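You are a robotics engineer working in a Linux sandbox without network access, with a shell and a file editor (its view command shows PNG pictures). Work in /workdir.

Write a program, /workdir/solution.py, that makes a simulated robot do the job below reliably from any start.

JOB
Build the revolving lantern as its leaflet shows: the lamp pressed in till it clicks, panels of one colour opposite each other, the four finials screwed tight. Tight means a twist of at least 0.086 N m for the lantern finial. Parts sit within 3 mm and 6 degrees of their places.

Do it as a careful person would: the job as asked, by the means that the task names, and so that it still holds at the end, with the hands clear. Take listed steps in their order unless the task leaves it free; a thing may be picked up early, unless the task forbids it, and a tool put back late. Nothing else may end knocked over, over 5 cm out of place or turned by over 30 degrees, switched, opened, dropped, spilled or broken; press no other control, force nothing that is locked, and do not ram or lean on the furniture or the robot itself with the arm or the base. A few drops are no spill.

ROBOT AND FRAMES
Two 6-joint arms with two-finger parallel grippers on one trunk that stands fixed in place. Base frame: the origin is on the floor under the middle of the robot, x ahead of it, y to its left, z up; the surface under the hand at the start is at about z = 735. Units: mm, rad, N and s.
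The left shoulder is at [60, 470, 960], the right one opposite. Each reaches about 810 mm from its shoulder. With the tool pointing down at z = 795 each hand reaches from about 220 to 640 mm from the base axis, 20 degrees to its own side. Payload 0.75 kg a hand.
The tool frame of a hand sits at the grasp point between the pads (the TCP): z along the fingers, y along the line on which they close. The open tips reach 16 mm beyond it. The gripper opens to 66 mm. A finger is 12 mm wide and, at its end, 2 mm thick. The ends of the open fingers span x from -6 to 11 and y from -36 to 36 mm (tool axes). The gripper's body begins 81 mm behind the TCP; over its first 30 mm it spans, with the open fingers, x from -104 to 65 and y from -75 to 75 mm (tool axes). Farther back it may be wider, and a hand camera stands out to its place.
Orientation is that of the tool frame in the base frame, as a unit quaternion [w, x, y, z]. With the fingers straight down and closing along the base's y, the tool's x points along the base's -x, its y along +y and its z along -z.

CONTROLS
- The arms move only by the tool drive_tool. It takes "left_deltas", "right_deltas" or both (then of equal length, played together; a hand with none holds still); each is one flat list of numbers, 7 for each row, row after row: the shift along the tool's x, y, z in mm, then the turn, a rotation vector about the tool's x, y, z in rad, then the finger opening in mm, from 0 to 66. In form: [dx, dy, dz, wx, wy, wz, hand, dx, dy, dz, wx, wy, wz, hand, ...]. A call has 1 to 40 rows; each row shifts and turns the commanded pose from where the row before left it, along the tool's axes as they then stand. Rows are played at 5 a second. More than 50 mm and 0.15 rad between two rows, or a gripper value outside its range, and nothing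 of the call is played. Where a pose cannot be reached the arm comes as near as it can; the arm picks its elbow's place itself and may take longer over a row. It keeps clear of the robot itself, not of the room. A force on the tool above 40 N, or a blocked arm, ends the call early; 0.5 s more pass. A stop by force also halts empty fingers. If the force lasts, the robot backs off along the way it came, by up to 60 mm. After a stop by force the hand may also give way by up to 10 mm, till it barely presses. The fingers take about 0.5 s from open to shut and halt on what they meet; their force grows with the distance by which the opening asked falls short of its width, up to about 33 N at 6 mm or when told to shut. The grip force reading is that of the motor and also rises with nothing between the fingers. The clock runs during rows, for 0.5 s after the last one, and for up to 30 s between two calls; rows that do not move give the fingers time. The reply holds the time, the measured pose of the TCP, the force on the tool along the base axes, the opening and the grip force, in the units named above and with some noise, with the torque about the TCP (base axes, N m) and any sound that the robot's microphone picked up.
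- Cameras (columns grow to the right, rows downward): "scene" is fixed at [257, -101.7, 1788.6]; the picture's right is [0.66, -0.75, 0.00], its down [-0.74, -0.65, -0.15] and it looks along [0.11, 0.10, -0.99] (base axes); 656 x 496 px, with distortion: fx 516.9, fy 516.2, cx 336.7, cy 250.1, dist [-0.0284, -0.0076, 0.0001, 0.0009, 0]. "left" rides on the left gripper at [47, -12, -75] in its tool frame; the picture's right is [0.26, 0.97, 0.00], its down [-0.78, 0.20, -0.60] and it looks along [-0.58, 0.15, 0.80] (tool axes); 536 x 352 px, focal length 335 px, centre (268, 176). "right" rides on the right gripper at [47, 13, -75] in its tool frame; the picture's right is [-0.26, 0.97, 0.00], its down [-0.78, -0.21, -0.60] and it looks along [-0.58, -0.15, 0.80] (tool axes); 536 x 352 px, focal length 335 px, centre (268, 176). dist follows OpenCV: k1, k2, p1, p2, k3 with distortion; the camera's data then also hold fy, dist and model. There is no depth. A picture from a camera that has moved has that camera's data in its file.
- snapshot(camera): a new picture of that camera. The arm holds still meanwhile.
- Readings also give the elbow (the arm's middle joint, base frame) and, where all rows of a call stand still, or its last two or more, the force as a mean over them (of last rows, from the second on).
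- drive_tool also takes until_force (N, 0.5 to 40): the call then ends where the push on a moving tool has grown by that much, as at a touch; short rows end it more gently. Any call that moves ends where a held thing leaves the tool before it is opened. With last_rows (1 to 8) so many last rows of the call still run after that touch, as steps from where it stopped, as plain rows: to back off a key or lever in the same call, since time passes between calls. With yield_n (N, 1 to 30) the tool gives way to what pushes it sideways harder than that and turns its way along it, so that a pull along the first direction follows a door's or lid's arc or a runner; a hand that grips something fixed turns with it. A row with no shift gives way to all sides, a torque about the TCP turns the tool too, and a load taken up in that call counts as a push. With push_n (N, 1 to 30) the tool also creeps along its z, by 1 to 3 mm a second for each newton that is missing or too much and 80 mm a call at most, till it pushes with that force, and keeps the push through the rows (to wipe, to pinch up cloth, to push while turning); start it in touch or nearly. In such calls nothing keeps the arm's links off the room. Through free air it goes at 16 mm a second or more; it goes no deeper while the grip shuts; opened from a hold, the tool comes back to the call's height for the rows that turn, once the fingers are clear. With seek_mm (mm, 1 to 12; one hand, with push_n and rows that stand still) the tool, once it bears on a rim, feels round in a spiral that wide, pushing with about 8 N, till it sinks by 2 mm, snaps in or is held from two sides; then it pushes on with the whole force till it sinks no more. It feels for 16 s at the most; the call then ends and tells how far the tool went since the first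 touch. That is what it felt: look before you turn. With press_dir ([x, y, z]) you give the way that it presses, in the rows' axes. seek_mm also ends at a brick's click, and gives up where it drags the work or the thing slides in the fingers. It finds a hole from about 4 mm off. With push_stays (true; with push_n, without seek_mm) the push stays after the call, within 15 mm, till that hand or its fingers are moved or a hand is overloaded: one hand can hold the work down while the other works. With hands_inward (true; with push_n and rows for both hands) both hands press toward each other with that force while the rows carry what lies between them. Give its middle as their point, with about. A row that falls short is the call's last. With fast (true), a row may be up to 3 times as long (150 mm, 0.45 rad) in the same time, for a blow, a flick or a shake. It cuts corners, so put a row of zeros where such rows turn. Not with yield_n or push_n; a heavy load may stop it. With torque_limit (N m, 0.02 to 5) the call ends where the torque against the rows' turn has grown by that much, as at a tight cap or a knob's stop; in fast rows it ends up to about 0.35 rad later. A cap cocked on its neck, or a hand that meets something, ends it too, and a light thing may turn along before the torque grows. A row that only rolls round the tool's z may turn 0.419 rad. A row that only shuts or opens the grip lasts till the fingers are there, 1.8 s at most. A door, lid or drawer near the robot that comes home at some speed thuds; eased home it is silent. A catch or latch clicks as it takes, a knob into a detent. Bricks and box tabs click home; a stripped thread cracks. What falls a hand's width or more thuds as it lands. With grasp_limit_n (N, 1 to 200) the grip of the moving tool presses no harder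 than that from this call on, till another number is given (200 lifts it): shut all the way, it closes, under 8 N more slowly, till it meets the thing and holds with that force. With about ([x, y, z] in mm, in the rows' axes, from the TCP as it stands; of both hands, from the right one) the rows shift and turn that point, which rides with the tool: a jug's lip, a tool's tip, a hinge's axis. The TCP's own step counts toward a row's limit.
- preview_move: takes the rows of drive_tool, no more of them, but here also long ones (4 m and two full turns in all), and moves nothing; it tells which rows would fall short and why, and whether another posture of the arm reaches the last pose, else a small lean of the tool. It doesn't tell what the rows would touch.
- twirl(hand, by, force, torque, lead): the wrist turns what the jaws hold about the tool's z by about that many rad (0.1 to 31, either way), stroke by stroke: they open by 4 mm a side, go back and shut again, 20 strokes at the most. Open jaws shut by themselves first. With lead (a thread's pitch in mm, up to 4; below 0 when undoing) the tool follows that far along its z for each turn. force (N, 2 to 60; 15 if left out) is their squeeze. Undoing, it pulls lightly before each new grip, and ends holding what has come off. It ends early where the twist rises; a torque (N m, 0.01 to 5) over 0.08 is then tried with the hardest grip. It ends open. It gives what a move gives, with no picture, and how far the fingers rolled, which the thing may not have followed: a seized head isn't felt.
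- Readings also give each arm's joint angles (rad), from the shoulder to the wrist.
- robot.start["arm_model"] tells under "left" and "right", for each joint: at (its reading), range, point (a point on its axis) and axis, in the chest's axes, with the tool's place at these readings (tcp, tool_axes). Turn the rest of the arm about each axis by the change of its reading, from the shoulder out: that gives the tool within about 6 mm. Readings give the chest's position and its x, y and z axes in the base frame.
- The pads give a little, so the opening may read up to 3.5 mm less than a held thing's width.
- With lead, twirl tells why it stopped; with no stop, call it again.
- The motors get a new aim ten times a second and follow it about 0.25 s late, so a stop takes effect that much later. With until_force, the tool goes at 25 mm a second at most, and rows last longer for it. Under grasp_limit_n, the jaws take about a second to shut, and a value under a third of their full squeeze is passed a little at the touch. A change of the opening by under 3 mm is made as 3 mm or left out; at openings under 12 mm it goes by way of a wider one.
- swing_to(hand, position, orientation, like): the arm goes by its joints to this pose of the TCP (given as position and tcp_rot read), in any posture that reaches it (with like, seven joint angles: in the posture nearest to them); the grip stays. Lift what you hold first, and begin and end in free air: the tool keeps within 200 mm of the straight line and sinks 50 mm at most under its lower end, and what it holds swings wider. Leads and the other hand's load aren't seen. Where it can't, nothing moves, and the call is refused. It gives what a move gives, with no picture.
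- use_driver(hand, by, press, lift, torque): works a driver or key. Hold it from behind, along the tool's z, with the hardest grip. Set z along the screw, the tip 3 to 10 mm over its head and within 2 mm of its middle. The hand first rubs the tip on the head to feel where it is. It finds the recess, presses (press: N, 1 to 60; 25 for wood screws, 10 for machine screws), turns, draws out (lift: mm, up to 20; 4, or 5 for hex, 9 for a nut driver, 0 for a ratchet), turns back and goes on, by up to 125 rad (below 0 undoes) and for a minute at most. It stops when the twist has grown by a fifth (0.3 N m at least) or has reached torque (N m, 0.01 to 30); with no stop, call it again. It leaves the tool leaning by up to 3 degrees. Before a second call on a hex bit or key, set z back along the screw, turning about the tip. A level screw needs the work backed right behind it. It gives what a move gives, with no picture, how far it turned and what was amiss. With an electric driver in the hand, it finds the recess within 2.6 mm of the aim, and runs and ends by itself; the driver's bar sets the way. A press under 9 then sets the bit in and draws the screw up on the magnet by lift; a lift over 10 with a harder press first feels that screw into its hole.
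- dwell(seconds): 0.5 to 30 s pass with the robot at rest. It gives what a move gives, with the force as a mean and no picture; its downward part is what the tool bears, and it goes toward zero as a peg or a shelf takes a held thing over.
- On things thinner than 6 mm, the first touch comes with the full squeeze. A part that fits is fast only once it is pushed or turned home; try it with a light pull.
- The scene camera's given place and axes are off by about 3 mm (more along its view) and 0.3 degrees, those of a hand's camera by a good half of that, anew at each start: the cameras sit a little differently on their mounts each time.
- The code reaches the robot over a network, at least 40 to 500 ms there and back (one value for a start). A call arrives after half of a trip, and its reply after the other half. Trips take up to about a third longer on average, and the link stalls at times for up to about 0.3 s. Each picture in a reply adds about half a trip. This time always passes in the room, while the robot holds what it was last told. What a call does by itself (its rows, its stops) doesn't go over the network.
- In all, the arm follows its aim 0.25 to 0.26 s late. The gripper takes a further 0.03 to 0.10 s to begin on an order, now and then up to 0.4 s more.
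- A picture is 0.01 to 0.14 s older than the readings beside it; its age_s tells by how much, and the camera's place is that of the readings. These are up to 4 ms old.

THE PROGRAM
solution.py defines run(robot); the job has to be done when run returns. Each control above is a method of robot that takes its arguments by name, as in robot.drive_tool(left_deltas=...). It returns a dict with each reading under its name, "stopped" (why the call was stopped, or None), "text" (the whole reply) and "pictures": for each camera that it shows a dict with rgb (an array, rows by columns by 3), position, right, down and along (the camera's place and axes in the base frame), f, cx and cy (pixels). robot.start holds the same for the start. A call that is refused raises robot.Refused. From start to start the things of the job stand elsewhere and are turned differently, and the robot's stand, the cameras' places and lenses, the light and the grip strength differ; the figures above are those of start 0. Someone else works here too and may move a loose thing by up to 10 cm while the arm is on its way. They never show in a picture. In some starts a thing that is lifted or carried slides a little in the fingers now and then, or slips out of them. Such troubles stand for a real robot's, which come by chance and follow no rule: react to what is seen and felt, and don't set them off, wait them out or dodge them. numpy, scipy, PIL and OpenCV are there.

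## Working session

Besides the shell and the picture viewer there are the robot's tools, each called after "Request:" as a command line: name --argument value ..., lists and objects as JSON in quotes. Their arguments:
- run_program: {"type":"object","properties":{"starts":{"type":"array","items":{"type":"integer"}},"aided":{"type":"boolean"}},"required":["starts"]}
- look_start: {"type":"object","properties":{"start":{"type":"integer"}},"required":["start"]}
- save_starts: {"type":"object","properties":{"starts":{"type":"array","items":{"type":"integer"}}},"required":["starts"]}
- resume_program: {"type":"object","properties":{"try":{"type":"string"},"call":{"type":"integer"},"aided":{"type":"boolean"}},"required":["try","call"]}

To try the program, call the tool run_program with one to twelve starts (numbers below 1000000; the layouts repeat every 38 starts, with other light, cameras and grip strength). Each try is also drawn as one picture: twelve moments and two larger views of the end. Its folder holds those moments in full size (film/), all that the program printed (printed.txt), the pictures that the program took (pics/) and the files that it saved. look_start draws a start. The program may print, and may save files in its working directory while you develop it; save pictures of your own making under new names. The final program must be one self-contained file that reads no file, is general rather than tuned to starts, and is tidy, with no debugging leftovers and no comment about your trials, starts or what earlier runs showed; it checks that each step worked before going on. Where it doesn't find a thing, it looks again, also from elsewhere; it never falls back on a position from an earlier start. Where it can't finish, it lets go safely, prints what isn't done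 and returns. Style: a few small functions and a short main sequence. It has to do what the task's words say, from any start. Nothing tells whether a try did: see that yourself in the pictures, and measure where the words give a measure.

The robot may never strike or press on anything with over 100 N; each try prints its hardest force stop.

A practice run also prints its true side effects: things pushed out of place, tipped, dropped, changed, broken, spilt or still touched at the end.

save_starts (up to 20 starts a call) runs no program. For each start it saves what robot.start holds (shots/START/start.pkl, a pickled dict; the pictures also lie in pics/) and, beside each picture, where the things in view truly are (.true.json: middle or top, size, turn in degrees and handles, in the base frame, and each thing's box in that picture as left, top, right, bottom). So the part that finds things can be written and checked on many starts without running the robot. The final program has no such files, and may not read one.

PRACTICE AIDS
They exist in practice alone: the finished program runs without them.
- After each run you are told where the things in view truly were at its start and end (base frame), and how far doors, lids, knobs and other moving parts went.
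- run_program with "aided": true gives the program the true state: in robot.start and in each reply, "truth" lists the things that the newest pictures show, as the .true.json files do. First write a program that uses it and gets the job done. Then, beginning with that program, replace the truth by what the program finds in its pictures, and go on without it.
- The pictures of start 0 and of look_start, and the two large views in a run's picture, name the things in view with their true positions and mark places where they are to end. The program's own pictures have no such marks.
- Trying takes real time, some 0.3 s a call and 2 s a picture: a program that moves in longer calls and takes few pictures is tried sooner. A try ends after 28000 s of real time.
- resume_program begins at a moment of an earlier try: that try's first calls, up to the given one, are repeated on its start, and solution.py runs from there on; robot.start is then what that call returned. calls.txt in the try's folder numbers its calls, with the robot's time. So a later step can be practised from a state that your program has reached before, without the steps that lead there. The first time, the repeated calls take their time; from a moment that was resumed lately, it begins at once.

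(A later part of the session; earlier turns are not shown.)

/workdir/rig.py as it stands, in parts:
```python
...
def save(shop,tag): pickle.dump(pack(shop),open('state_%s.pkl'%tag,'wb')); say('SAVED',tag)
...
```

Request:
run_program --starts '[34,35,36,38,39,41,43,45,47,49,52,56]' --aided false

```text
start 34: the program ran to its end; ended at 1759 s after 1026 calls; force stops 0; side effects: none; picture: runs/037_start34/film.png
truly, at the start (base frame, mm): lantern base middle [498.0, -77.0, 759.0], turned -133.0 degrees; lantern drum middle [332.0, -118.0, 775.0], turned -170.0 degrees; lantern post middle [362.0, 178.0, 815.0], turned -89.0 degrees; lantern post middle [363.0, 128.0, 815.0], turned -89.0 degrees; lantern post middle [364.0, 78.0, 815.0], turned -89.0 degrees; lantern post middle [365.0, 29.0, 815.0], turned -89.0 degrees; red lantern panel middle [466.0, 120.0, 795.0], turned -89.0 degrees; yellow lantern panel middle [562.0, 122.0, 795.0], turned -89.0 degrees; red lantern panel middle [514.0, 121.0, 795.0], turned -89.0 degrees; yellow lantern panel middle [610.0, 123.0, 795.0], turned -89.0 degrees; lantern roof middle [571.0, -282.0, 760.0], turned -84.0 degrees; spindle lamp middle [400.0, 212.0, 750.0], turned 91.0 degrees; lantern finial middle [461.0, -246.0, 753.0], turned 24.0 degrees; lantern finial middle [389.0, -269.0, 753.0], turned 81.0 degrees; lantern finial middle [295.0, -40.0, 753.0], turned -145.0 degrees; lantern finial middle [447.0, -196.0, 753.0], turned 96.0 degrees
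truly, at the end (base frame, mm): lantern base middle [372.0, -218.0, 759.0], turned -91.0 degrees; lantern drum middle [371.0, -219.0, 816.0], turned -144.0 degrees; lantern post middle [422.0, -169.0, 826.0], turned 176.0 degrees; lantern post middle [323.0, -168.0, 827.0], turned -94.0 degrees; lantern post middle [320.0, -267.0, 827.0], turned -4.0 degrees; lantern post middle [421.0, -269.0, 826.0], turned 86.0 degrees; red lantern panel middle [370.0, -269.0, 826.0], turned 179.0 degrees; yellow lantern panel middle [322.0, -217.0, 826.0], turned -91.0 degrees; yellow lantern panel middle [421.0, -219.0, 826.0], turned -91.0 degrees; lantern roof middle [372.0, -218.0, 896.0], turned -91.0 degrees; lantern finial middle [320.0, -267.0, 900.0], turned -26.0 degrees; lantern finial middle [422.0, -169.0, 900.0], turned -28.0 degrees; lantern finial middle [421.0, -269.0, 900.0], turned -29.0 degrees; lantern finial middle [323.0, -168.0, 900.0], turned -22.0 degrees
trouble: the lamp slipped from the right hand
the lantern is built

start 35: the program ran to its end; ended at 1729 s after 1015 calls; force stops 0; side effects: none; picture: runs/037_start35/film.png
truly, at the start (base frame, mm): lantern base middle [481.0, -54.0, 759.0], turned -90.0 degrees; lantern drum middle [305.0, -53.0, 775.0], turned -112.0 degrees; lantern post middle [315.0, 191.0, 815.0], turned -90.0 degrees; lantern post middle [315.0, 141.0, 815.0], turned -90.0 degrees; lantern post middle [315.0, 91.0, 815.0], turned -90.0 degrees; lantern post middle [315.0, 41.0, 815.0], turned -90.0 degrees; red lantern panel middle [418.0, 131.0, 795.0], turned -90.0 degrees; yellow lantern panel middle [514.0, 132.0, 795.0], turned -90.0 degrees; red lantern panel middle [466.0, 131.0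, 795.0], turned -90.0 degrees; yellow lantern panel middle [562.0, 132.0, 795.0], turned -90.0 degrees; lantern roof middle [547.0, -331.0, 760.0], turned 36.0 degrees; spindle lamp middle [370.0, 128.0, 758.0], turned -99.0 degrees; lantern finial middle [270.0, -315.0, 753.0], turned 24.0 degrees; lantern finial middle [411.0, -183.0, 753.0], turned 77.0 degrees; lantern finial middle [442.0, -144.0, 753.0], turned 11.0 degrees; lantern finial middle [354.0, -122.0, 753.0], turned 21.0 degrees
truly, at the end (base frame, mm): lantern base middle [335.0, -213.0, 759.0], turned -94.0 degrees; lantern drum middle [334.0, -213.0, 816.0], turned -131.0 degrees; lantern post middle [289.0, -160.0, 826.0], turned -98.0 degrees; lantern post middle [281.0, -259.0, 826.0], turned -8.0 degrees; lantern post middle [380.0, -267.0, 826.0], turned 85.0 degrees; red lantern panel middle [330.0, -263.0, 826.0], turned 176.0 degrees; yellow lantern panel middle [285.0, -210.0, 826.0], turned -94.0 degrees; yellow lantern panel middle [384.0, -217.0, 826.0], turned -94.0 degrees; lantern roof middle [336.0, -212.0, 896.0], turned 85.0 degrees; lantern finial middle [389.0, -167.0, 900.0], turned -87.0 degrees; lantern finial middle [281.0, -259.0, 900.0], turned -89.0 degrees; lantern finial middle [380.0, -267.0, 900.0], turned -87.0 degrees; lantern finial middle [289.0, -160.0, 900.0], turned -45.0 degrees
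trouble: the finial slipped from the right hand
the lantern is built

start 36: the program ran to its end; ended at 1796 s after 1021 calls; force stops 0; side effects: none; picture: runs/037_start36/film.png
truly, at the start (base frame, mm): lantern base middle [491.0, -70.0, 759.0], turned -93.0 degrees; lantern drum middle [367.0, -306.0, 775.0], turned -99.0 degrees; lantern post middle [340.0, 184.0, 815.0], turned -93.0 degrees; lantern post middle [337.0, 134.0, 815.0], turned -93.0 degrees; lantern post middle [334.0, 84.0, 815.0], turned -93.0 degrees; lantern post middle [332.0, 34.0, 815.0], turned -93.0 degrees; red lantern panel middle [440.0, 118.0, 795.0], turned -93.0 degrees; yellow lantern panel middle [536.0, 113.0, 795.0], turned -93.0 degrees; red lantern panel middle [488.0, 116.0, 795.0], turned -93.0 degrees; yellow lantern panel middle [583.0, 110.0, 795.0], turned -93.0 degrees; lantern roof middle [511.0, -256.0, 760.0], turned -93.0 degrees; spindle lamp middle [285.0, -67.0, 758.0], turned 105.0 degrees; lantern finial middle [293.0, 0.0, 753.0], turned 77.0 degrees; lantern finial middle [385.0, 69.0, 753.0], turned 152.0 degrees; lantern finial middle [449.0, -409.0, 744.0], turned -72.0 degrees; lantern finial middle [619.0, -201.0, 753.0], turned 115.0 degrees
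truly, at the end (base frame, mm): lantern base middle [323.0, -216.0, 759.0], turned -94.0 degrees; lantern drum middle [323.0, -216.0, 816.0], turned -59.0 degrees; lantern post middle [277.0, -163.0, 827.0], turned -98.0 degrees; lantern post middle [270.0, -262.0, 827.0], turned -7.0 degrees; lantern post middle [369.0, -270.0, 826.0], turned 82.0 degrees; red lantern panel middle [319.0, -266.0, 826.0], turned -4.0 degrees; yellow lantern panel middle [273.0, -213.0, 827.0], turned -94.0 degrees; yellow lantern panel middle [373.0, -220.0, 826.0], turned 86.0 degrees; lantern roof middle [324.0, -216.0, 896.0], turned -94.0 degrees; lantern finial middle [270.0, -262.0, 900.0], turned 46.0 degrees; lantern finial middle [369.0, -270.0, 900.0], turned 10.0 degrees; lantern finial middle [377.0, -170.0, 900.0], turned 73.0 degrees; lantern finial middle [277.0, -163.0, 900.0], turned 81.0 degrees
trouble: the fingers missed the finial
trouble: no way to take the finial
trouble: no way to take the finial
the lantern is built

start 38: the program ran to its end; ended at 1659 s after 1089 calls; force stops 0; side effects: none; picture: runs/037_start38/film.png
truly, at the start (base frame, mm): lantern base middle [438.0, -57.0, 759.0], turned 101.0 degrees; lantern drum middle [302.0, -241.0, 775.0], turned -69.0 degrees; lantern post middle [314.0, 205.0, 815.0], turned -88.0 degrees; lantern post middle [316.0, 155.0, 815.0], turned -88.0 degrees; lantern post middle [317.0, 105.0, 815.0], turned -88.0 degrees; lantern post middle [319.0, 55.0, 815.0], turned -88.0 degrees; red lantern panel middle [419.0, 148.0, 795.0], turned -88.0 degrees; yellow lantern panel middle [515.0, 151.0, 795.0], turned -88.0 degrees; red lantern panel middle [467.0, 150.0, 795.0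], turned -88.0 degrees; yellow lantern panel middle [563.0, 152.0, 795.0], turned -88.0 degrees; lantern roof middle [555.0, -274.0, 760.0], turned 97.0 degrees; spindle lamp middle [371.0, 122.0, 758.0], turned -115.0 degrees; lantern finial middle [350.0, -174.0, 753.0], turned 50.0 degrees; lantern finial middle [285.0, -145.0, 753.0], turned 110.0 degrees; lantern finial middle [617.0, -156.0, 753.0], turned 111.0 degrees; lantern finial middle [614.0, -111.0, 753.0], turned 147.0 degrees
truly, at the end (base frame, mm): lantern base middle [344.0, -217.0, 759.0], turned 89.0 degrees; lantern drum middle [345.0, -216.0, 816.0], turned -25.0 degrees; lantern post middle [296.0, -166.0, 826.0], turned -95.0 degrees; lantern post middle [293.0, -266.0, 826.0], turned -2.0 degrees; lantern post middle [393.0, -268.0, 827.0], turned 85.0 degrees; red lantern panel middle [343.0, -267.0, 826.0], turned 179.0 degrees; yellow lantern panel middle [294.0, -216.0, 826.0], turned -91.0 degrees; yellow lantern panel middle [394.0, -219.0, 826.0], turned -91.0 degrees; lantern roof middle [345.0, -217.0, 896.0], turned 89.0 degrees; lantern finial middle [293.0, -266.0, 900.0], turned -16.0 degrees; lantern finial middle [395.0, -169.0, 900.0], turned 62.0 degrees; lantern finial middle [295.0, -166.0, 900.0], turned 4.0 degrees; lantern finial middle [393.0, -268.0, 900.0], turned -31.0 degrees
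trouble: the right arm was stopped: out of reach
the lantern is built

start 39: the program ran to its end; ended at 1717 s after 998 calls; force stops 0; side effects: none; picture: runs/037_start39/film.png
truly, at the start (base frame, mm): lantern base middle [532.0, -6.0, 759.0], turned -92.0 degrees; lantern drum middle [304.0, -284.0, 773.0], turned 125.0 degrees; lantern post middle [378.0, 246.0, 815.0], turned -92.0 degrees; lantern post middle [376.0, 196.0, 815.0], turned -92.0 degrees; lantern post middle [374.0, 146.0, 815.0], turned -92.0 degrees; lantern post middle [372.0, 96.0, 815.0], turned -92.0 degrees; red lantern panel middle [479.0, 182.0, 795.0], turned -92.0 degrees; yellow lantern panel middle [574.0, 177.0, 795.0], turned -92.0 degrees; red lantern panel middle [527.0, 179.0, 795.0], turned -92.0 degrees; yellow lantern panel middle [622.0, 175.0, 795.0], turned -92.0 degrees; lantern roof middle [533.0, -255.0, 760.0], turned -42.0 degrees; spindle lamp middle [456.0, 94.0, 758.0], turned 7.0 degrees; lantern finial middle [382.0, -209.0, 753.0], turned -10.0 degrees; lantern finial middle [427.0, -87.0, 753.0], turned 88.0 degrees; lantern finial middle [650.0, -64.0, 753.0], turned 43.0 degrees; lantern finial middle [334.0, 44.0, 753.0], turned 3.0 degrees
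truly, at the end (base frame, mm): lantern base middle [361.0, -195.0, 759.0], turned -94.0 degrees; lantern drum middle [360.0, -195.0, 816.0], turned 161.0 degrees; lantern post middle [308.0, -241.0, 827.0], turned -6.0 degrees; lantern post middle [407.0, -248.0, 826.0], turned 82.0 degrees; red lantern panel middle [357.0, -245.0, 826.0], turned 176.0 degrees; yellow lantern panel middle [311.0, -191.0, 827.0], turned -94.0 degrees; yellow lantern panel middle [411.0, -198.0, 826.0], turned -93.0 degrees; lantern roof middle [361.0, -195.0, 896.0], turned -4.0 degrees; lantern finial middle [414.0, -148.0, 900.0], turned -29.0 degrees; lantern finial middle [308.0, -241.0, 901.0], turned 69.0 degrees; lantern finial middle [407.0, -248.0, 900.0], turned -63.0 degrees; lantern finial middle [315.0, -141.0, 901.0], turned 5.0 degrees
the lantern is built

start 41: the program ran to its end; ended at 1859 s after 1031 calls; force stops 0; side effects: none; picture: runs/037_start41/film.png
truly, at the start (base frame, mm): lantern base middle [504.0, -116.0, 759.0], turned 3.0 degrees; lantern drum middle [311.0, -127.0, 775.0], turned -42.0 degrees; lantern post middle [355.0, 194.0, 815.0], turned -90.0 degrees; lantern post middle [355.0, 144.0, 815.0], turned -90.0 degrees; lantern post middle [355.0, 94.0, 815.0], turned -90.0 degrees; lantern post middle [356.0, 44.0, 815.0], turned -90.0 degrees; red lantern panel middle [458.0, 135.0, 795.0], turned -90.0 degrees; yellow lantern panel middle [554.0, 136.0, 795.0], turned -90.0 degrees; red lantern panel middle [506.0, 136.0, 795.0], turned -90.0 degrees; yellow lantern panel middle [602.0, 136.0, 795.0], turned -90.0 degrees; lantern roof middle [590.0, -302.0, 760.0], turned 37.0 degrees; spindle lamp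 middle [405.0, -53.0, 758.0], turned -150.0 degrees; lantern finial middle [319.0, -9.0, 753.0], turned 115.0 degrees; lantern finial middle [425.0, 64.0, 753.0], turned 127.0 degrees; lantern finial middle [334.0, -309.0, 753.0], turned -89.0 degrees; lantern finial middle [435.0, -360.0, 744.0], turned -146.0 degrees
truly, at the end (base frame, mm): lantern base middle [367.0, -209.0, 759.0], turned -2.0 degrees; lantern drum middle [367.0, -209.0, 816.0], turned -3.0 degrees; lantern post middle [418.0, -161.0, 827.0], turned 177.0 degrees; lantern post middle [319.0, -157.0, 826.0], turned -94.0 degrees; lantern post middle [316.0, -257.0, 826.0], turned -2.0 degrees; lantern post middle [416.0, -260.0, 827.0], turned 85.0 degrees; red lantern panel middle [366.0, -259.0, 826.0], turned 179.0 degrees; yellow lantern panel middle [417.0, -210.0, 826.0], turned -91.0 degrees; lantern roof middle [367.0, -210.0, 896.0], turned 89.0 degrees; lantern finial middle [319.0, -157.0, 900.0], turned 150.0 degrees; lantern finial middle [416.0, -260.0, 900.0], turned -37.0 degrees; lantern finial middle [418.0, -161.0, 900.0], turned 59.0 degrees; lantern finial middle [316.0, -257.0, 900.0], turned -88.0 degrees
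trouble: the finial slipped from the right hand
the lantern is built

start 43: the program ran to its end; ended at 1786 s after 957 calls; force stops 0; side effects: none; picture: runs/037_start43/film.png
truly, at the start (base frame, mm): lantern base middle [534.0, -27.0, 759.0], turned -109.0 degrees; lantern drum middle [314.0, -123.0, 775.0], turned -175.0 degrees; lantern post middle [360.0, 185.0, 815.0], turned -90.0 degrees; lantern post middle [360.0, 135.0, 815.0], turned -90.0 degrees; lantern post middle [360.0, 85.0, 815.0], turned -90.0 degrees; lantern post middle [360.0, 35.0, 815.0], turned -90.0 degrees; red lantern panel middle [463.0, 125.0, 795.0], turned -90.0 degrees; yellow lantern panel middle [559.0, 125.0, 795.0], turned -90.0 degrees; red lantern panel middle [511.0, 125.0, 795.0], turned -90.0 degrees; yellow lantern panel middle [607.0, 125.0, 795.0], turned -90.0 degrees; lantern roof middle [581.0, -217.0, 760.0], turned 158.0 degrees; spindle lamp middle [418.0, -243.0, 758.0], turned 66.0 degrees; lantern finial middle [596.0, -350.0, 747.0], turned -58.0 degrees; lantern finial middle [371.0, -354.0, 744.0], turned 115.0 degrees; lantern finial middle [451.0, -171.0, 753.0], turned 140.0 degrees; lantern finial middle [531.0, -351.0, 744.0], turned -165.0 degrees
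truly, at the end (base frame, mm): lantern base middle [369.0, -207.0, 759.0], turned -92.0 degrees; lantern drum middle [368.0, -207.0, 816.0], turned -126.0 degrees; lantern post middle [420.0, -159.0, 826.0], turned 176.0 degrees; lantern post middle [320.0, -155.0, 826.0], turned -94.0 degrees; lantern post middle [317.0, -256.0, 827.0], turned -5.0 degrees; lantern post middle [417.0, -259.0, 826.0], turned 85.0 degrees; red lantern panel middle [367.0, -257.0, 826.0], turned 179.0 degrees; yellow lantern panel middle [319.0, -205.0, 826.0], turned -91.0 degrees; red lantern panel middle [370.0, -157.0, 826.0], turned 178.0 degrees; yellow lantern panel middle [419.0, -209.0, 826.0], turned -92.0 degrees; lantern roof middle [369.0, -207.0, 896.0], turned 178.0 degrees; lantern finial middle [417.0, -259.0, 900.0], turned -51.0 degrees; lantern finial middle [420.0, -159.0, 900.0], turned 9.0 degrees; lantern finial middle [320.0, -155.0, 900.0], turned 159.0 degrees; lantern finial middle [317.0, -256.0, 900.0], turned 53.0 degrees
the lantern is built

start 45: the program ran to its end; ended at 1880 s after 1049 calls; force stops 0; side effects: none; picture: runs/037_start45/film.png
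truly, at the start (base frame, mm): lantern base middle [489.0, 5.0, 759.0], turned -91.0 degrees; lantern drum middle [290.0, -66.0, 775.0], turned 174.0 degrees; lantern post middle [329.0, 253.0, 815.0], turned -91.0 degrees; lantern post middle [328.0, 203.0, 815.0], turned -91.0 degrees; lantern post middle [327.0, 153.0, 815.0], turned -91.0 degrees; lantern post middle [326.0, 103.0, 815.0], turned -91.0 degrees; red lantern panel middle [431.0, 191.0, 795.0], turned -91.0 degrees; yellow lantern panel middle [527.0, 189.0, 795.0], turned -91.0 degrees; red lantern panel middle [479.0, 190.0, 795.0], turned -91.0 degrees; yellow lantern panel middle [575.0, 189.0, 795.0], turned -91.0 degrees; lantern roof middle [553.0, -218.0, 760.0], turned -53.0 degrees; spindle lamp middle [407.0, -95.0, 758.0], turned 133.0 degrees; lantern finial middle [347.0, -69.0, 753.0], turned 43.0 degrees; lantern finial middle [512.0, -96.0, 753.0], turned -28.0 degrees; lantern finial middle [310.0, 66.0, 753.0], turned -146.0 degrees; lantern finial middle [313.0, -293.0, 744.0], turned -89.0 degrees
truly, at the end (base frame, mm): lantern base middle [332.0, -186.0, 759.0], turned -94.0 degrees; lantern drum middle [332.0, -185.0, 816.0], turned 157.0 degrees; lantern post middle [386.0, -139.0, 826.0], turned 173.0 degrees; lantern post middle [286.0, -133.0, 827.0], turned -96.0 degrees; lantern post middle [279.0, -232.0, 827.0], turned -7.0 degrees; lantern post middle [379.0, -239.0, 826.0], turned 83.0 degrees; red lantern panel middle [330.0, -236.0, 826.0], turned -4.0 degrees; yellow lantern panel middle [283.0, -183.0, 827.0], turned -94.0 degrees; yellow lantern panel middle [382.0, -189.0, 826.0], turned 87.0 degrees; lantern roof middle [333.0, -185.0, 896.0],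 turned -3.0 degrees; lantern finial middle [279.0, -232.0, 900.0], turned -84.0 degrees; lantern finial middle [286.0, -133.0, 900.0], turned 163.0 degrees; lantern finial middle [379.0, -240.0, 900.0], turned 21.0 degrees; lantern finial middle [386.0, -139.0, 900.0], turned 99.0 degrees
trouble: the views of the base disagree
trouble: the views of the base disagree
trouble: the views of the base disagree
the lantern is built

start 47: the program ran to its end; ended at 2213 s after 1080 calls; force stops 0; side effects: none; picture: runs/037_start47/film.png
truly, at the start (base frame, mm): lantern base middle [535.0, -106.0, 759.0], turned -93.0 degrees; lantern drum middle [334.0, -141.0, 775.0], turned 109.0 degrees; lantern post middle [383.0, 147.0, 815.0], turned -93.0 degrees; lantern post middle [380.0, 97.0, 815.0], turned -93.0 degrees; lantern post middle [378.0, 47.0, 815.0], turned -93.0 degrees; lantern post middle [375.0, -3.0, 815.0], turned -93.0 degrees; red lantern panel middle [483.0, 82.0, 795.0], turned -93.0 degrees; yellow lantern panel middle [579.0, 77.0, 795.0], turned -93.0 degrees; red lantern panel middle [531.0, 79.0, 795.0], turned -93.0 degrees; yellow lantern panel middle [626.0, 74.0, 795.0], turned -93.0 degrees; lantern roof middle [601.0, -305.0, 760.0], turned 4.0 degrees; spindle lamp middle [464.0, -268.0, 758.0], turned 41.0 degrees; lantern finial middle [564.0, -205.0, 753.0], turned 50.0 degrees; lantern finial middle [419.0, -4.0, 753.0], turned 33.0 degrees; lantern finial middle [329.0, -15.0, 753.0], turned 177.0 degrees; lantern finial middle [426.0, -93.0, 753.0], turned 25.0 degrees
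truly, at the end (base frame, mm): lantern base middle [374.0, -205.0, 759.0], turned -94.0 degrees; lantern drum middle [374.0, -206.0, 816.0], turned 169.0 degrees; lantern post middle [427.0, -158.0, 826.0], turned 174.0 degrees; lantern post middle [328.0, -151.0, 827.0], turned -97.0 degrees; lantern post middle [421.0, -258.0, 826.0], turned 83.0 degrees; red lantern panel middle [371.0, -254.0, 826.0], turned 176.0 degrees; red lantern panel middle [378.0, -155.0, 826.0], turned 176.0 degrees; yellow lantern panel middle [424.0, -208.0, 826.0], turned -93.0 degrees; lantern roof middle [375.0, -206.0, 896.0], turned -4.0 degrees; lantern finial middle [328.0, -151.0, 900.0], turned 67.0 degrees; lantern finial middle [421.0, -258.0, 900.0], turned 157.0 degrees; lantern finial middle [322.0, -251.0, 900.0], turned 83.0 degrees; lantern finial middle [427.0, -158.0, 900.0], turned 59.0 degrees
trouble: the lamp isn't where it was
the lantern is built

start 49: the program ran to its end; ended at 1791 s after 992 calls; force stops 0; side effects: none; picture: runs/037_start49/film.png
truly, at the start (base frame, mm): lantern base middle [537.0, -37.0, 759.0], turned -25.0 degrees; lantern drum middle [351.0, -36.0, 775.0], turned 7.0 degrees; lantern post middle [396.0, 227.0, 815.0], turned -93.0 degrees; lantern post middle [394.0, 177.0, 815.0], turned -93.0 degrees; lantern post middle [391.0, 127.0, 815.0], turned -93.0 degrees; lantern post middle [388.0, 77.0, 815.0], turned -93.0 degrees; red lantern panel middle [496.0, 161.0, 795.0], turned -93.0 degrees; yellow lantern panel middle [592.0, 156.0, 795.0], turned -93.0 degrees; red lantern panel middle [544.0, 158.0, 795.0], turned -93.0 degrees; yellow lantern panel middle [640.0, 153.0, 795.0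], turned -93.0 degrees; lantern roof middle [591.0, -280.0, 760.0], turned 64.0 degrees; spindle lamp middle [543.0, 84.0, 758.0], turned 152.0 degrees; lantern finial middle [311.0, -287.0, 753.0], turned 112.0 degrees; lantern finial middle [504.0, -161.0, 753.0], turned 17.0 degrees; lantern finial middle [434.0, 70.0, 753.0], turned 99.0 degrees; lantern finial middle [472.0, -233.0, 753.0], turned 83.0 degrees
truly, at the end (base frame, mm): lantern base middle [372.0, -213.0, 759.0], turned -6.0 degrees; lantern drum middle [372.0, -213.0, 816.0], turned -14.0 degrees; lantern post middle [427.0, -169.0, 826.0], turned 172.0 degrees; lantern post middle [317.0, -258.0, 827.0], turned -9.0 degrees; lantern post middle [416.0, -268.0, 826.0], turned 82.0 degrees; red lantern panel middle [366.0, -263.0, 826.0], turned 175.0 degrees; red lantern panel middle [377.0, -164.0, 826.0], turned 174.0 degrees; yellow lantern panel middle [422.0, -219.0, 826.0], turned 85.0 degrees; lantern roof middle [372.0, -213.0, 896.0], turned 85.0 degrees; lantern finial middle [427.0, -169.0, 900.0], turned -76.0 degrees; lantern finial middle [327.0, -159.0, 900.0], turned 47.0 degrees; lantern finial middle [416.0, -268.0, 900.0], turned -77.0 degrees; lantern finial middle [317.0, -258.0, 900.0], turned -78.0 degrees
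the lantern is built

start 52: the program ran to its end; ended at 1774 s after 991 calls; force stops 0; side effects: none; picture: runs/037_start52/film.png
truly, at the start (base frame, mm): lantern base middle [468.0, -13.0, 759.0], turned 145.0 degrees; lantern drum middle [304.0, -111.0, 775.0], turned -104.0 degrees; lantern post middle [313.0, 212.0, 815.0], turned -89.0 degrees; lantern post middle [313.0, 162.0, 815.0], turned -89.0 degrees; lantern post middle [314.0, 112.0, 815.0], turned -89.0 degrees; lantern post middle [315.0, 62.0, 815.0], turned -89.0 degrees; red lantern panel middle [417.0, 154.0, 795.0], turned -89.0 degrees; yellow lantern panel middle [513.0, 155.0, 795.0], turned -89.0 degrees; red lantern panel middle [465.0, 155.0, 795.0], turned -89.0 degrees; yellow lantern panel middle [561.0, 156.0, 795.0], turned -89.0 degrees; lantern roof middle [514.0, -215.0, 760.0], turned -89.0 degrees; spindle lamp middle [407.0, -223.0, 758.0], turned 21.0 degrees; lantern finial middle [449.0, -337.0, 744.0], turned -84.0 degrees; lantern finial middle [328.0, 0.0, 753.0], turned -64.0 degrees; lantern finial middle [512.0, -345.0, 744.0], turned 146.0 degrees; lantern work board middle [552.0, -29.0, 749.0], turned -89.0 degrees
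truly, at the end (base frame, mm): lantern base middle [338.0, -216.0, 759.0], turned 179.0 degrees; lantern drum middle [338.0, -215.0, 816.0], turned -77.0 degrees; lantern post middle [389.0, -167.0, 826.0], turned 177.0 degrees; lantern post middle [289.0, -165.0, 826.0], turned -94.0 degrees; lantern post middle [287.0, -264.0, 826.0], turned -4.0 degrees; lantern post middle [387.0, -267.0, 826.0], turned 85.0 degrees; red lantern panel middle [337.0, -266.0, 826.0], turned 179.0 degrees; yellow lantern panel middle [288.0, -215.0, 826.0], turned -91.0 degrees; red lantern panel middle [339.0, -166.0, 826.0], turned 179.0 degrees; yellow lantern panel middle [388.0, -217.0, 826.0], turned -91.0 degrees; lantern roof middle [339.0, -215.0, 896.0], turned -91.0 degrees; lantern finial middle [389.0, -167.0, 900.0], turned -81.0 degrees; lantern finial middle [287.0, -264.0, 900.0], turned 165.0 degrees; lantern finial middle [387.0, -267.0, 900.0], turned -89.0 degrees; lantern finial middle [289.0, -165.0, 900.0], turned 100.0 degrees
the lantern is built

start 56: the program ran to its end; ended at 1737 s after 982 calls; force stops 0; side effects: none; picture: runs/037_start56/film.png
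truly, at the start (base frame, mm): lantern base middle [468.0, -6.0, 759.0], turned -90.0 degrees; lantern drum middle [350.0, -86.0, 775.0], turned 25.0 degrees; lantern post middle [302.0, 239.0, 815.0], turned -90.0 degrees; lantern post middle [302.0, 189.0, 815.0], turned -90.0 degrees; lantern post middle [302.0, 139.0, 815.0], turned -90.0 degrees; lantern post middle [302.0, 89.0, 815.0], turned -90.0 degrees; red lantern panel middle [406.0, 179.0, 795.0], turned -90.0 degrees; yellow lantern panel middle [502.0, 179.0, 795.0], turned -90.0 degrees; red lantern panel middle [454.0, 179.0, 795.0], turned -90.0 degrees; yellow lantern panel middle [550.0, 179.0, 795.0], turned -90.0 degrees; lantern roof middle [490.0, -238.0, 760.0], turned 2.0 degrees; spindle lamp middle [396.0, 270.0, 758.0], turned 66.0 degrees; lantern finial middle [342.0, -314.0, 744.0], turned 79.0 degrees; lantern finial middle [267.0, -237.0, 753.0], turned 83.0 degrees; lantern finial middle [374.0, 72.0, 753.0], turned 20.0 degrees; lantern finial middle [452.0, -107.0, 753.0], turned 56.0 degrees
truly, at the end (base frame, mm): lantern base middle [333.0, -201.0, 759.0], turned -92.0 degrees; lantern drum middle [332.0, -201.0, 816.0], turned 1.0 degrees; lantern post middle [384.0, -152.0, 826.0], turned 175.0 degrees; lantern post middle [284.0, -150.0, 826.0], turned -95.0 degrees; lantern post middle [281.0, -250.0, 826.0], turned -4.0 degrees; lantern post middle [381.0, -252.0, 826.0], turned 85.0 degrees; red lantern panel middle [331.0, -251.0, 826.0], turned 179.0 degrees; yellow lantern panel middle [282.0, -200.0, 826.0], turned -91.0 degrees; yellow lantern panel middle [383.0, -202.0, 826.0], turned 89.0 degrees; lantern roof middle [333.0, -202.0, 896.0], turned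 -2.0 degrees; lantern finial middle [281.0, -250.0, 900.0], turned -102.0 degrees; lantern finial middle [384.0, -152.0, 900.0], turned -80.0 degrees; lantern finial middle [381.0, -252.0, 900.0], turned -28.0 degrees; lantern finial middle [284.0, -150.0, 900.0], turned -29.0 degrees
trouble: the fingers missed the finial
the lantern is built
```

View /workdir/runs/037_start39/film.png

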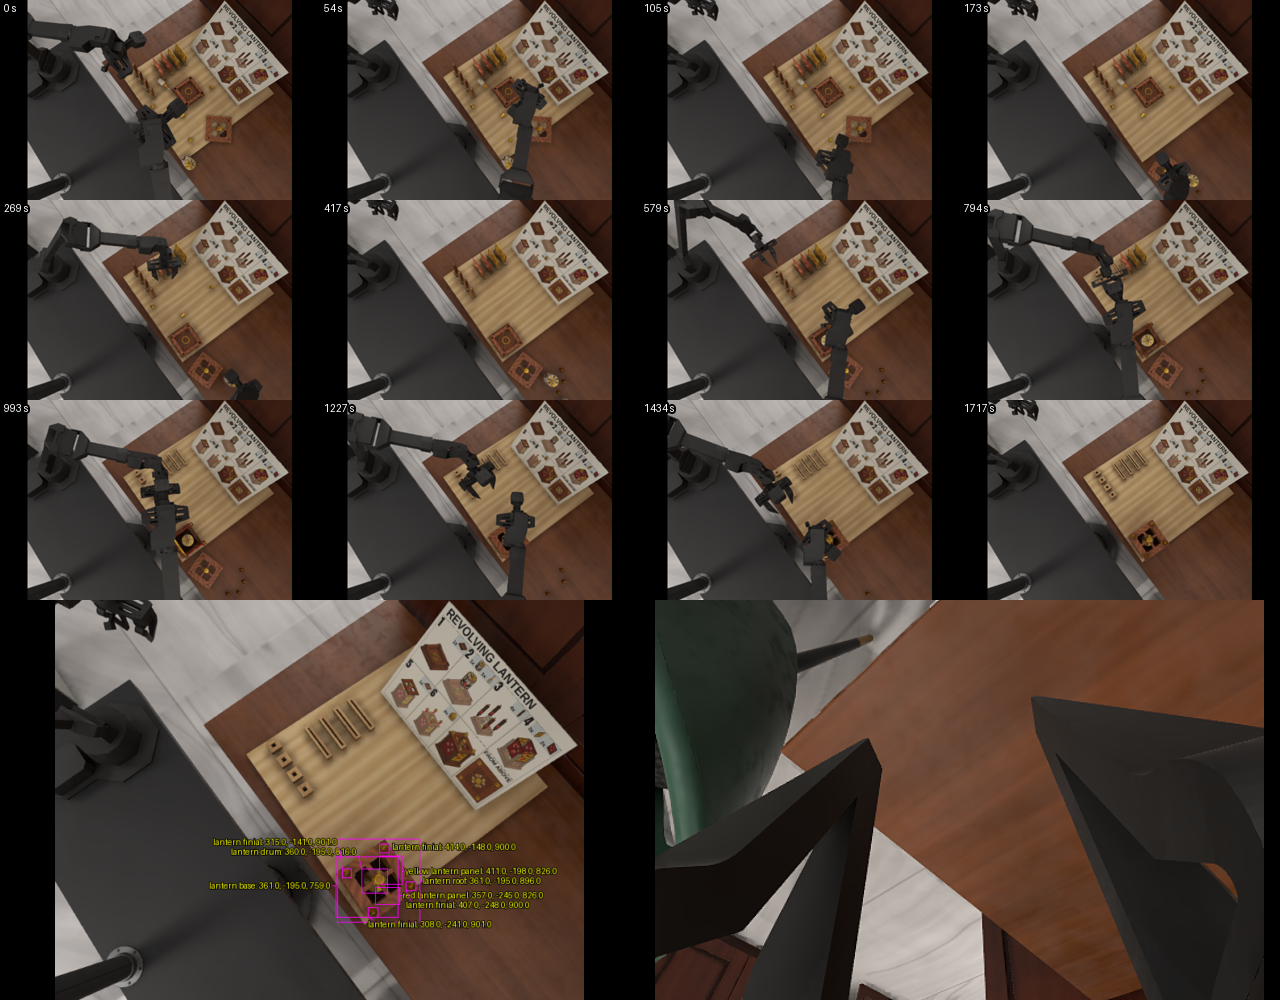

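```bash
cd /workdir; cp solution.py old/solution_037.py; ls runs/037_start39 runs/037_start39/film; tail -3 runs/037_start39/calls.txt | cut -c1-300
```

```text
runs/037_start39:
calls.txt
film
film.png
pics
printed.txt
solution.py

runs/037_start39/film:
00_0s.png
01_54s.png
02_105s.png
03_173s.png
04_269s.png
05_417s.png
06_579s.png
07_794s.png
08_993s.png
09_1227s.png
10_1434s.png
11_1717s.png
996 1708.6 s snapshot
997 1713.2 s drive_tool
998 1716.9 s drive_tool
```

```bash
cd /workdir && python - <<'E'
import glob
from PIL import Image, ImageDraw
runs=sorted(glob.glob('runs/037_*'))
W,H=536,352
M=Image.new('RGB',(W*3,H*4))
for i,r in enumerate(runs):
    p=sorted(glob.glob(r+'/pics/*left.png'))
    im=Image.open(p[-1]).convert('RGB').resize((W,H)); ImageDraw.Draw(im).text((4,4),r[-7:]+' '+p[-1].split('/')[-1],fill=(0,255,255))
    M.paste(im,(W*(i%3),H*(i//3)))
M.save('m037.png')
E
cat src/k_fit.py
```

```text
# ---------------------------------------------------------------- fitting parts to the lantern

ON_BOARD = (2, 2, 1.2, 0.4, 0.4, 0.7)
PECKS = [(0, 0)] * 4 + [tuple(circle(1.3, 0, 8)[k, :2]) for k in (0, 4, 2, 6, 1, 5, 3, 7)]


def frame_of(shop):
    """The base and the parts that sit firmly on it, as one thing, and the bodies of the other things."""
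    parts = [t for t in shop.mounted() if t.kind in (BASE, POST, ROOF)]
    shape = Shape([s for t in parts for s in moved(t.seat, t.kind.shape.solids)],
                  [line for t in parts for line in moved(t.seat, t.kind.shape.lines)])
    lantern = Thing(Kind("lantern", shape, BASE.marks, BASE.rests, heart=BASE.heart), shop.base.pose)
    return lantern, [t.body for t in shop.resting(*parts)]


def find_lantern(shop):
    """Measure where the lantern stands, with a free hand; if it has been moved, hunt for it."""
    lantern, before = frame_of(shop)[0], shop.base.pose
    arms = [arm for arm in shop.arms[::-1] if not arm.held][:1]
    for distance, span in ((330, 40), (480, 140)):
        view = shop.look_at(apply(before, (0, 0, 80)), distance, arms or None, but=shop.mounted())
        lantern.pose = search(view, lantern.kind, lantern.kind.rests, before[:3, 3], span)[0][1]
        lantern.pose = lantern.pose @ turn("z", 90 * round(heading((inv(lantern.pose) @ before)[:3, 0]) / 90))
        found, T = best_fit(view, lantern, pose(lantern.heart), (5, 5, 1, 0.5, 0.5, 4), shop.obstacles(*shop.mounted()))
        if found > 0.45:
            return shop.move_lantern(T)
    raise Trouble("the lantern wasn't found")


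def tool_over(shop, seat, up, aside=(0, 0)):
    return shop.base.pose @ seat @ shift(*aside, up) @ inv(shop.right.grip)


def watch(shop, seat, entry, bearing):
    """Bring the left hand's camera to look across the lantern at the seat's mouth, about along the bearing."""
    way = [joints_for("right", tool_over(shop, seat, up)) for up in (0, entry + 30)]
    shop.aim_across(shop.left, apply(shop.base.pose @ seat, (0, 0, entry + 15)), [bearing],
                    [body for q in way for body in shop.right.bodies(q)])


def fit_pair(arm, views, part, lantern, around):
    """Fit the held part and the lantern to both views. Gives the part's share, both poses and the side camera's."""
    part, lantern, side = Thing(part.kind, part.pose), Thing(lantern.kind, lantern.pose), copy.copy(views[1])
    size = part.kind.shape.radius
    found, _ = refine([views[0], side], [(part, arm.pose, (1.5, 0.5, 2, size / 90, size / 25, size / 70)),
                                         (lantern, pose(lantern.heart), ON_BOARD)], around, (3, 2, 2, 1.5, 1.5))
    return found[0], part.pose, lantern.pose, side.camera


def measure(shop):
    """Measure the part in the right hand, which may have slid, and the lantern, in new pictures by both hands."""
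    arm, part, (lantern, around) = shop.right, shop.right.held, frame_of(shop)
    own, side = arm.view(), shop.left.view()
    side.hand += arm.bodies()[:1]
    side.camera = shop.side_fix @ side.camera
    found, seen = best_fit(side, lantern, pose(lantern.heart), (4, 4, 2, 0.7, 0.7, 2), around + [part.body])
    if found < 0.4:
        raise Trouble("the lantern isn't where it was")
    lantern.pose = shift(*seen[:2, 3], BOARD_Z) @ turn("z", heading(seen[:3, 0]))
    side.camera = lantern.pose @ inv(seen) @ side.camera
    slid = Thing(part.kind, arm.fit_held(side, around=around + [lantern.body])[1])
    guesses = [part, slid] if distance_apart(part.kind, slid.pose, part.pose) > 4 else [part]
    fitted = [fit_pair(arm, (own, side), guess, lantern, around) for guess in guesses]
    found, part_pose, lantern_pose, camera = max(fitted, key=lambda fit: fit[0])
    if found < part.kind.faint + 0.06:
        raise Trouble(f"the {part.kind.name} sits askew in the hand")
    shop.side_fix, part.pose = camera @ inv(shop.left.pose @ shop.left.mount), part_pose
    arm.hold(part)
    shop.move_lantern(lantern_pose)


def height_over(shop, seat):
    """How far the highest corner of the held part's foot is above its place."""
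    corners = shop.right.held.kind.shape.corners
    foot = corners[corners[:, 2] < corners[:, 2].min() + 0.1]
    height = (apply(inv(shop.base.pose @ seat) @ shop.right.held.pose, foot) - foot)[:, 2].max()
    NOTE("height", round(height, 1), gap(tool_over(shop, seat, 0), shop.right.pose))
    return height


def easiest(shop, seat, step):
    """The seat, turned by so many steps that it suits the right arm best."""
    def effort(seat):
        q = shop.right.solve(tool_over(shop, seat, 0))
        return 99 if q is None else strain(q)

    return min((seat @ turn("z", a) for a in range(0, 360, step)), key=effort)


def lower_home(shop, seat):
    """Lower the part till it bears on its seat; if it sticks, press a little harder. Gives whether it got there."""
    for depth in (2, 5):
        shop.right.press(tool_over(shop, seat, 0), depth)
        if height_over(shop, seat) > 2:
            measure(shop)
        if height_over(shop, seat) < 2.5:
            return True
    return False


def press_home(shop, seat):
    """Press harder and harder till a click is heard. Gives whether it was."""
    arm = shop.right
    for depth in range(2, 19, 2):
        if any("snap" in sound or "click" in sound for sound in arm.sounds):
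            return True
        arm.press(tool_over(shop, seat, 0), depth, step=4)
        NOTE("press", depth, gap(tool_over(shop, seat, 0), arm.pose))
    return False


def peck(shop, seat, entry, aside):
    """Line the part up just over the seat's mouth and lower it. Gives whether both cameras show that it entered."""
    arm, probe = shop.right, min(5, entry + 1)
    arm.line(tool_over(shop, seat, entry + 5, aside), step=6)
    measure(shop)
    arm.settle(tool_over(shop, seat, entry + 4, aside), 1.3, 2, arm.grip[:3, 3])
    arm.line(tool_over(shop, seat, entry - probe, aside), step=3, trust=0)
    NOTE("peck", np.round(aside, 1), gap(tool_over(shop, seat, entry - probe), arm.pose))
    measure(shop)
    return height_over(shop, seat) < entry - min(probe, entry) / 2


def set_in(shop, seat, entry, finish=lower_home, bearing=-60, above=30, dodge=0):
    """Feel the part in the right hand into its seat, which it begins to enter `entry` mm above it.

    On its way down to there it keeps `dodge` mm beside its line.
    """
    arm = shop.right
    shop.travel(arm, tool_over(shop, seat, entry + above, (0, dodge)))
    watch(shop, seat, entry, bearing)
    measure(shop)
    arm.sounds.clear()
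    try:
        if dodge:
            arm.line(tool_over(shop, seat, entry + 5, (0, dodge)), step=10)
            measure(shop)
            arm.settle(tool_over(shop, seat, entry + 5, (0, dodge)), 1, 2, arm.grip[:3, 3])
        if not any(peck(shop, seat, entry, aside) and finish(shop, seat) for aside in PECKS):
            raise Trouble(f"the {arm.held.kind.name} didn't go in")
    except Trouble:
        if arm.held:
            arm.line(tool_over(shop, seat, entry + above), step=10)
        raise


def check_seated(shop, part):
    found, T = best_fit(shop.right.view(), part, pose(part.heart), (2, 2, 1, 2, 2, 2), shop.obstacles(part)[1:])
    NOTE("left", part.kind.name, round(found, 2), gap(part.pose, T))
    if found < 0.3:
        part.seat, part.astray = None, True
        raise Trouble(f"the {part.kind.name} didn't stay in its place")


def release(shop, seat, back=60):
    """Take the push off the part, leave it in its seat and see that it stays there."""
    arm, part = shop.right, shop.right.held
    arm.line(arm.pose, trust=0)
    shop.mount(part, seat)
    let_go(arm, min(66, part.kind.width + 13), back)
    part.pose = shop.base.pose @ seat
    check_seated(shop, part)
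```

View /workdir/m037.png

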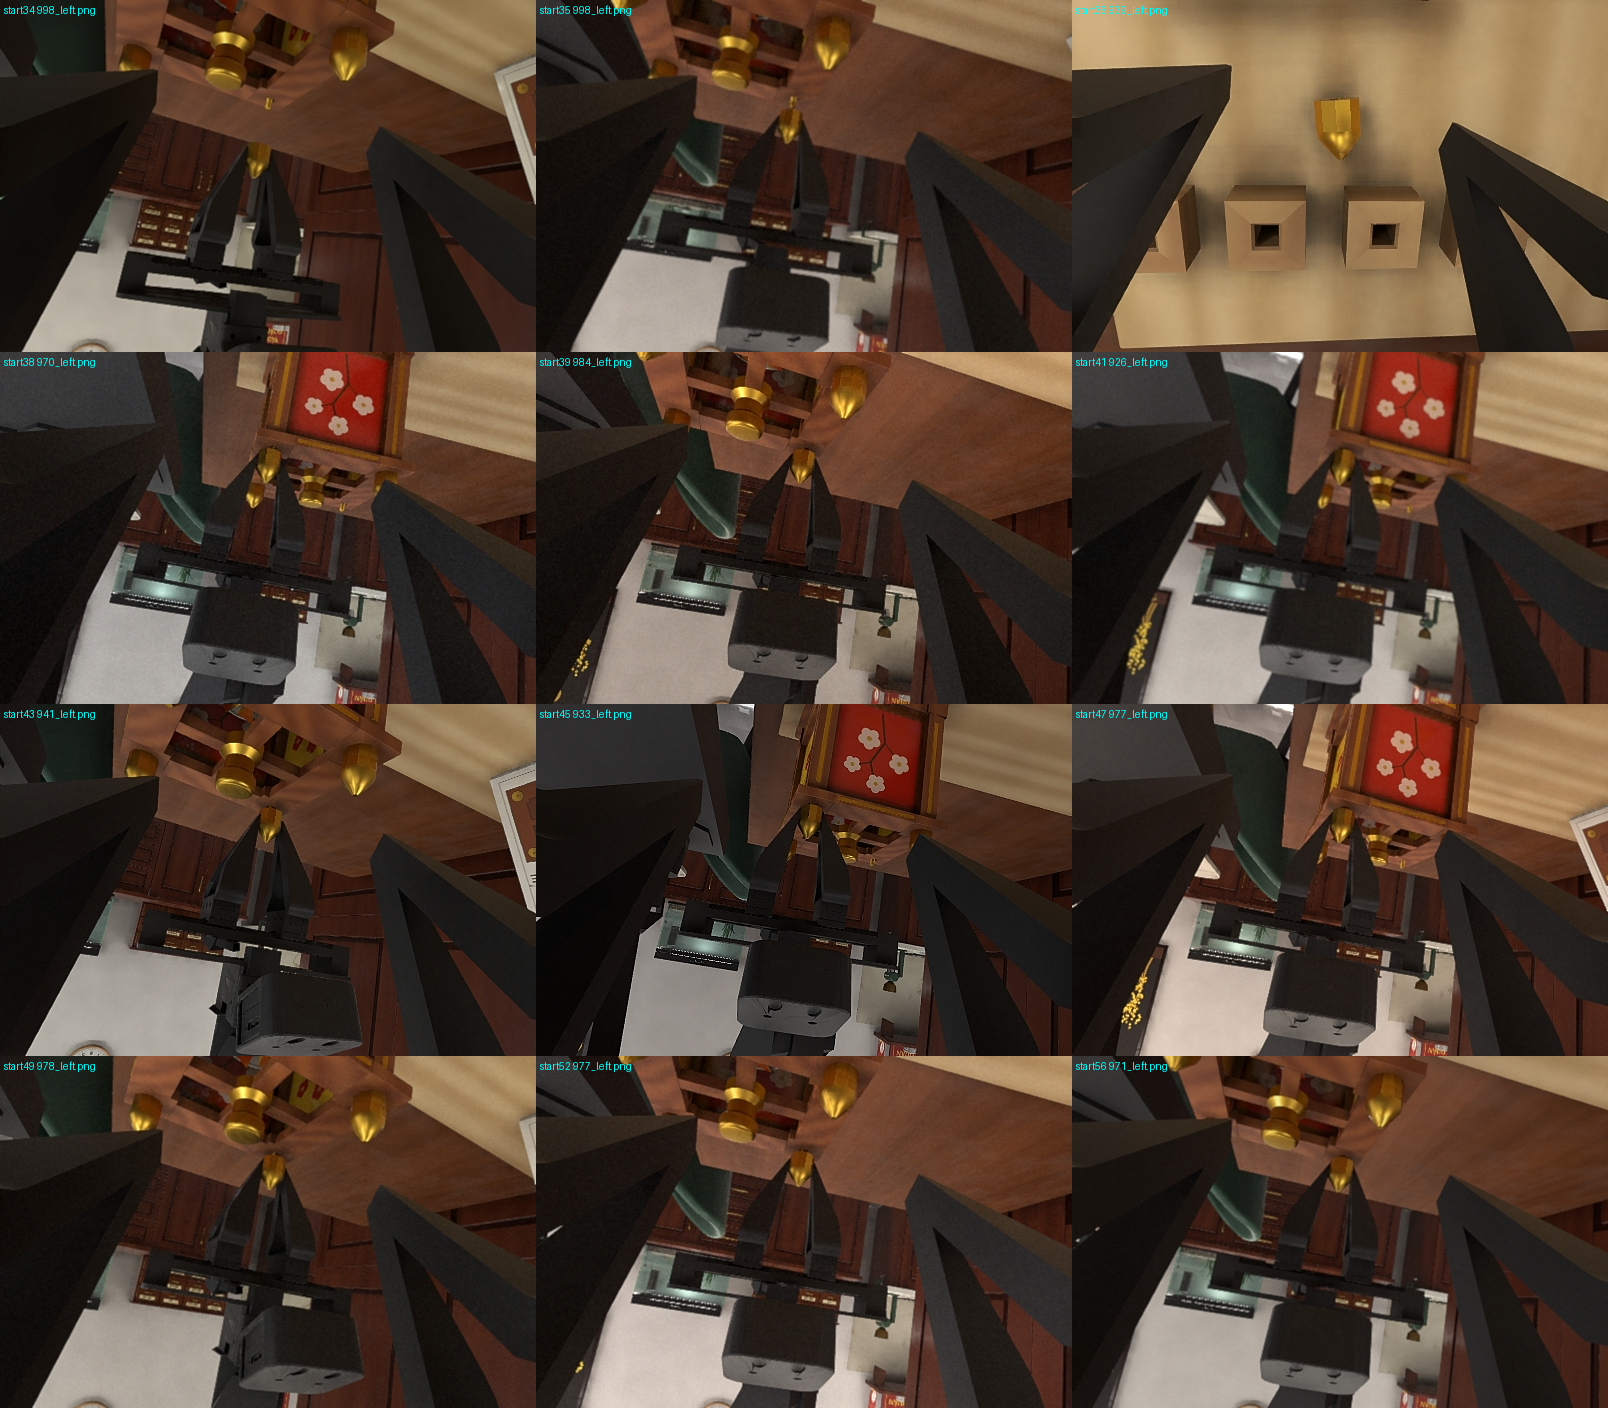

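```bash
cd /workdir && cat > hid.py <<'E'
import glob,sys,numpy as np,os
from PIL import Image, ImageDraw
runs=sorted(glob.glob('runs/%s_*'%sys.argv[1]))
W,H=400,263
M=Image.new('RGB',(W*4,H*((len(runs)+3)//4)))
for i,r in enumerate(runs):
    p=sorted(glob.glob(r+'/pics/*left.png'),key=lambda s:int(os.path.basename(s).split('_')[0]))[-16:]
    def red(f):
        a=np.array(Image.open(f).convert('RGB')).astype(float)[:150]+1
        return ((a[...,0]>3.5*a[...,1])&(a[...,0]>90)).sum()
    f=max(p,key=red)
    im=Image.open(f).convert('RGB').rotate(180).resize((W,H)); ImageDraw.Draw(im).text((4,4),r[-8:]+' '+f.split('/')[-1],fill=(0,255,255))
    M.paste(im,(W*(i%4),H*(i//4)))
M.save('m037.png')
E
python hid.py 037
```

```text
(no output)
```

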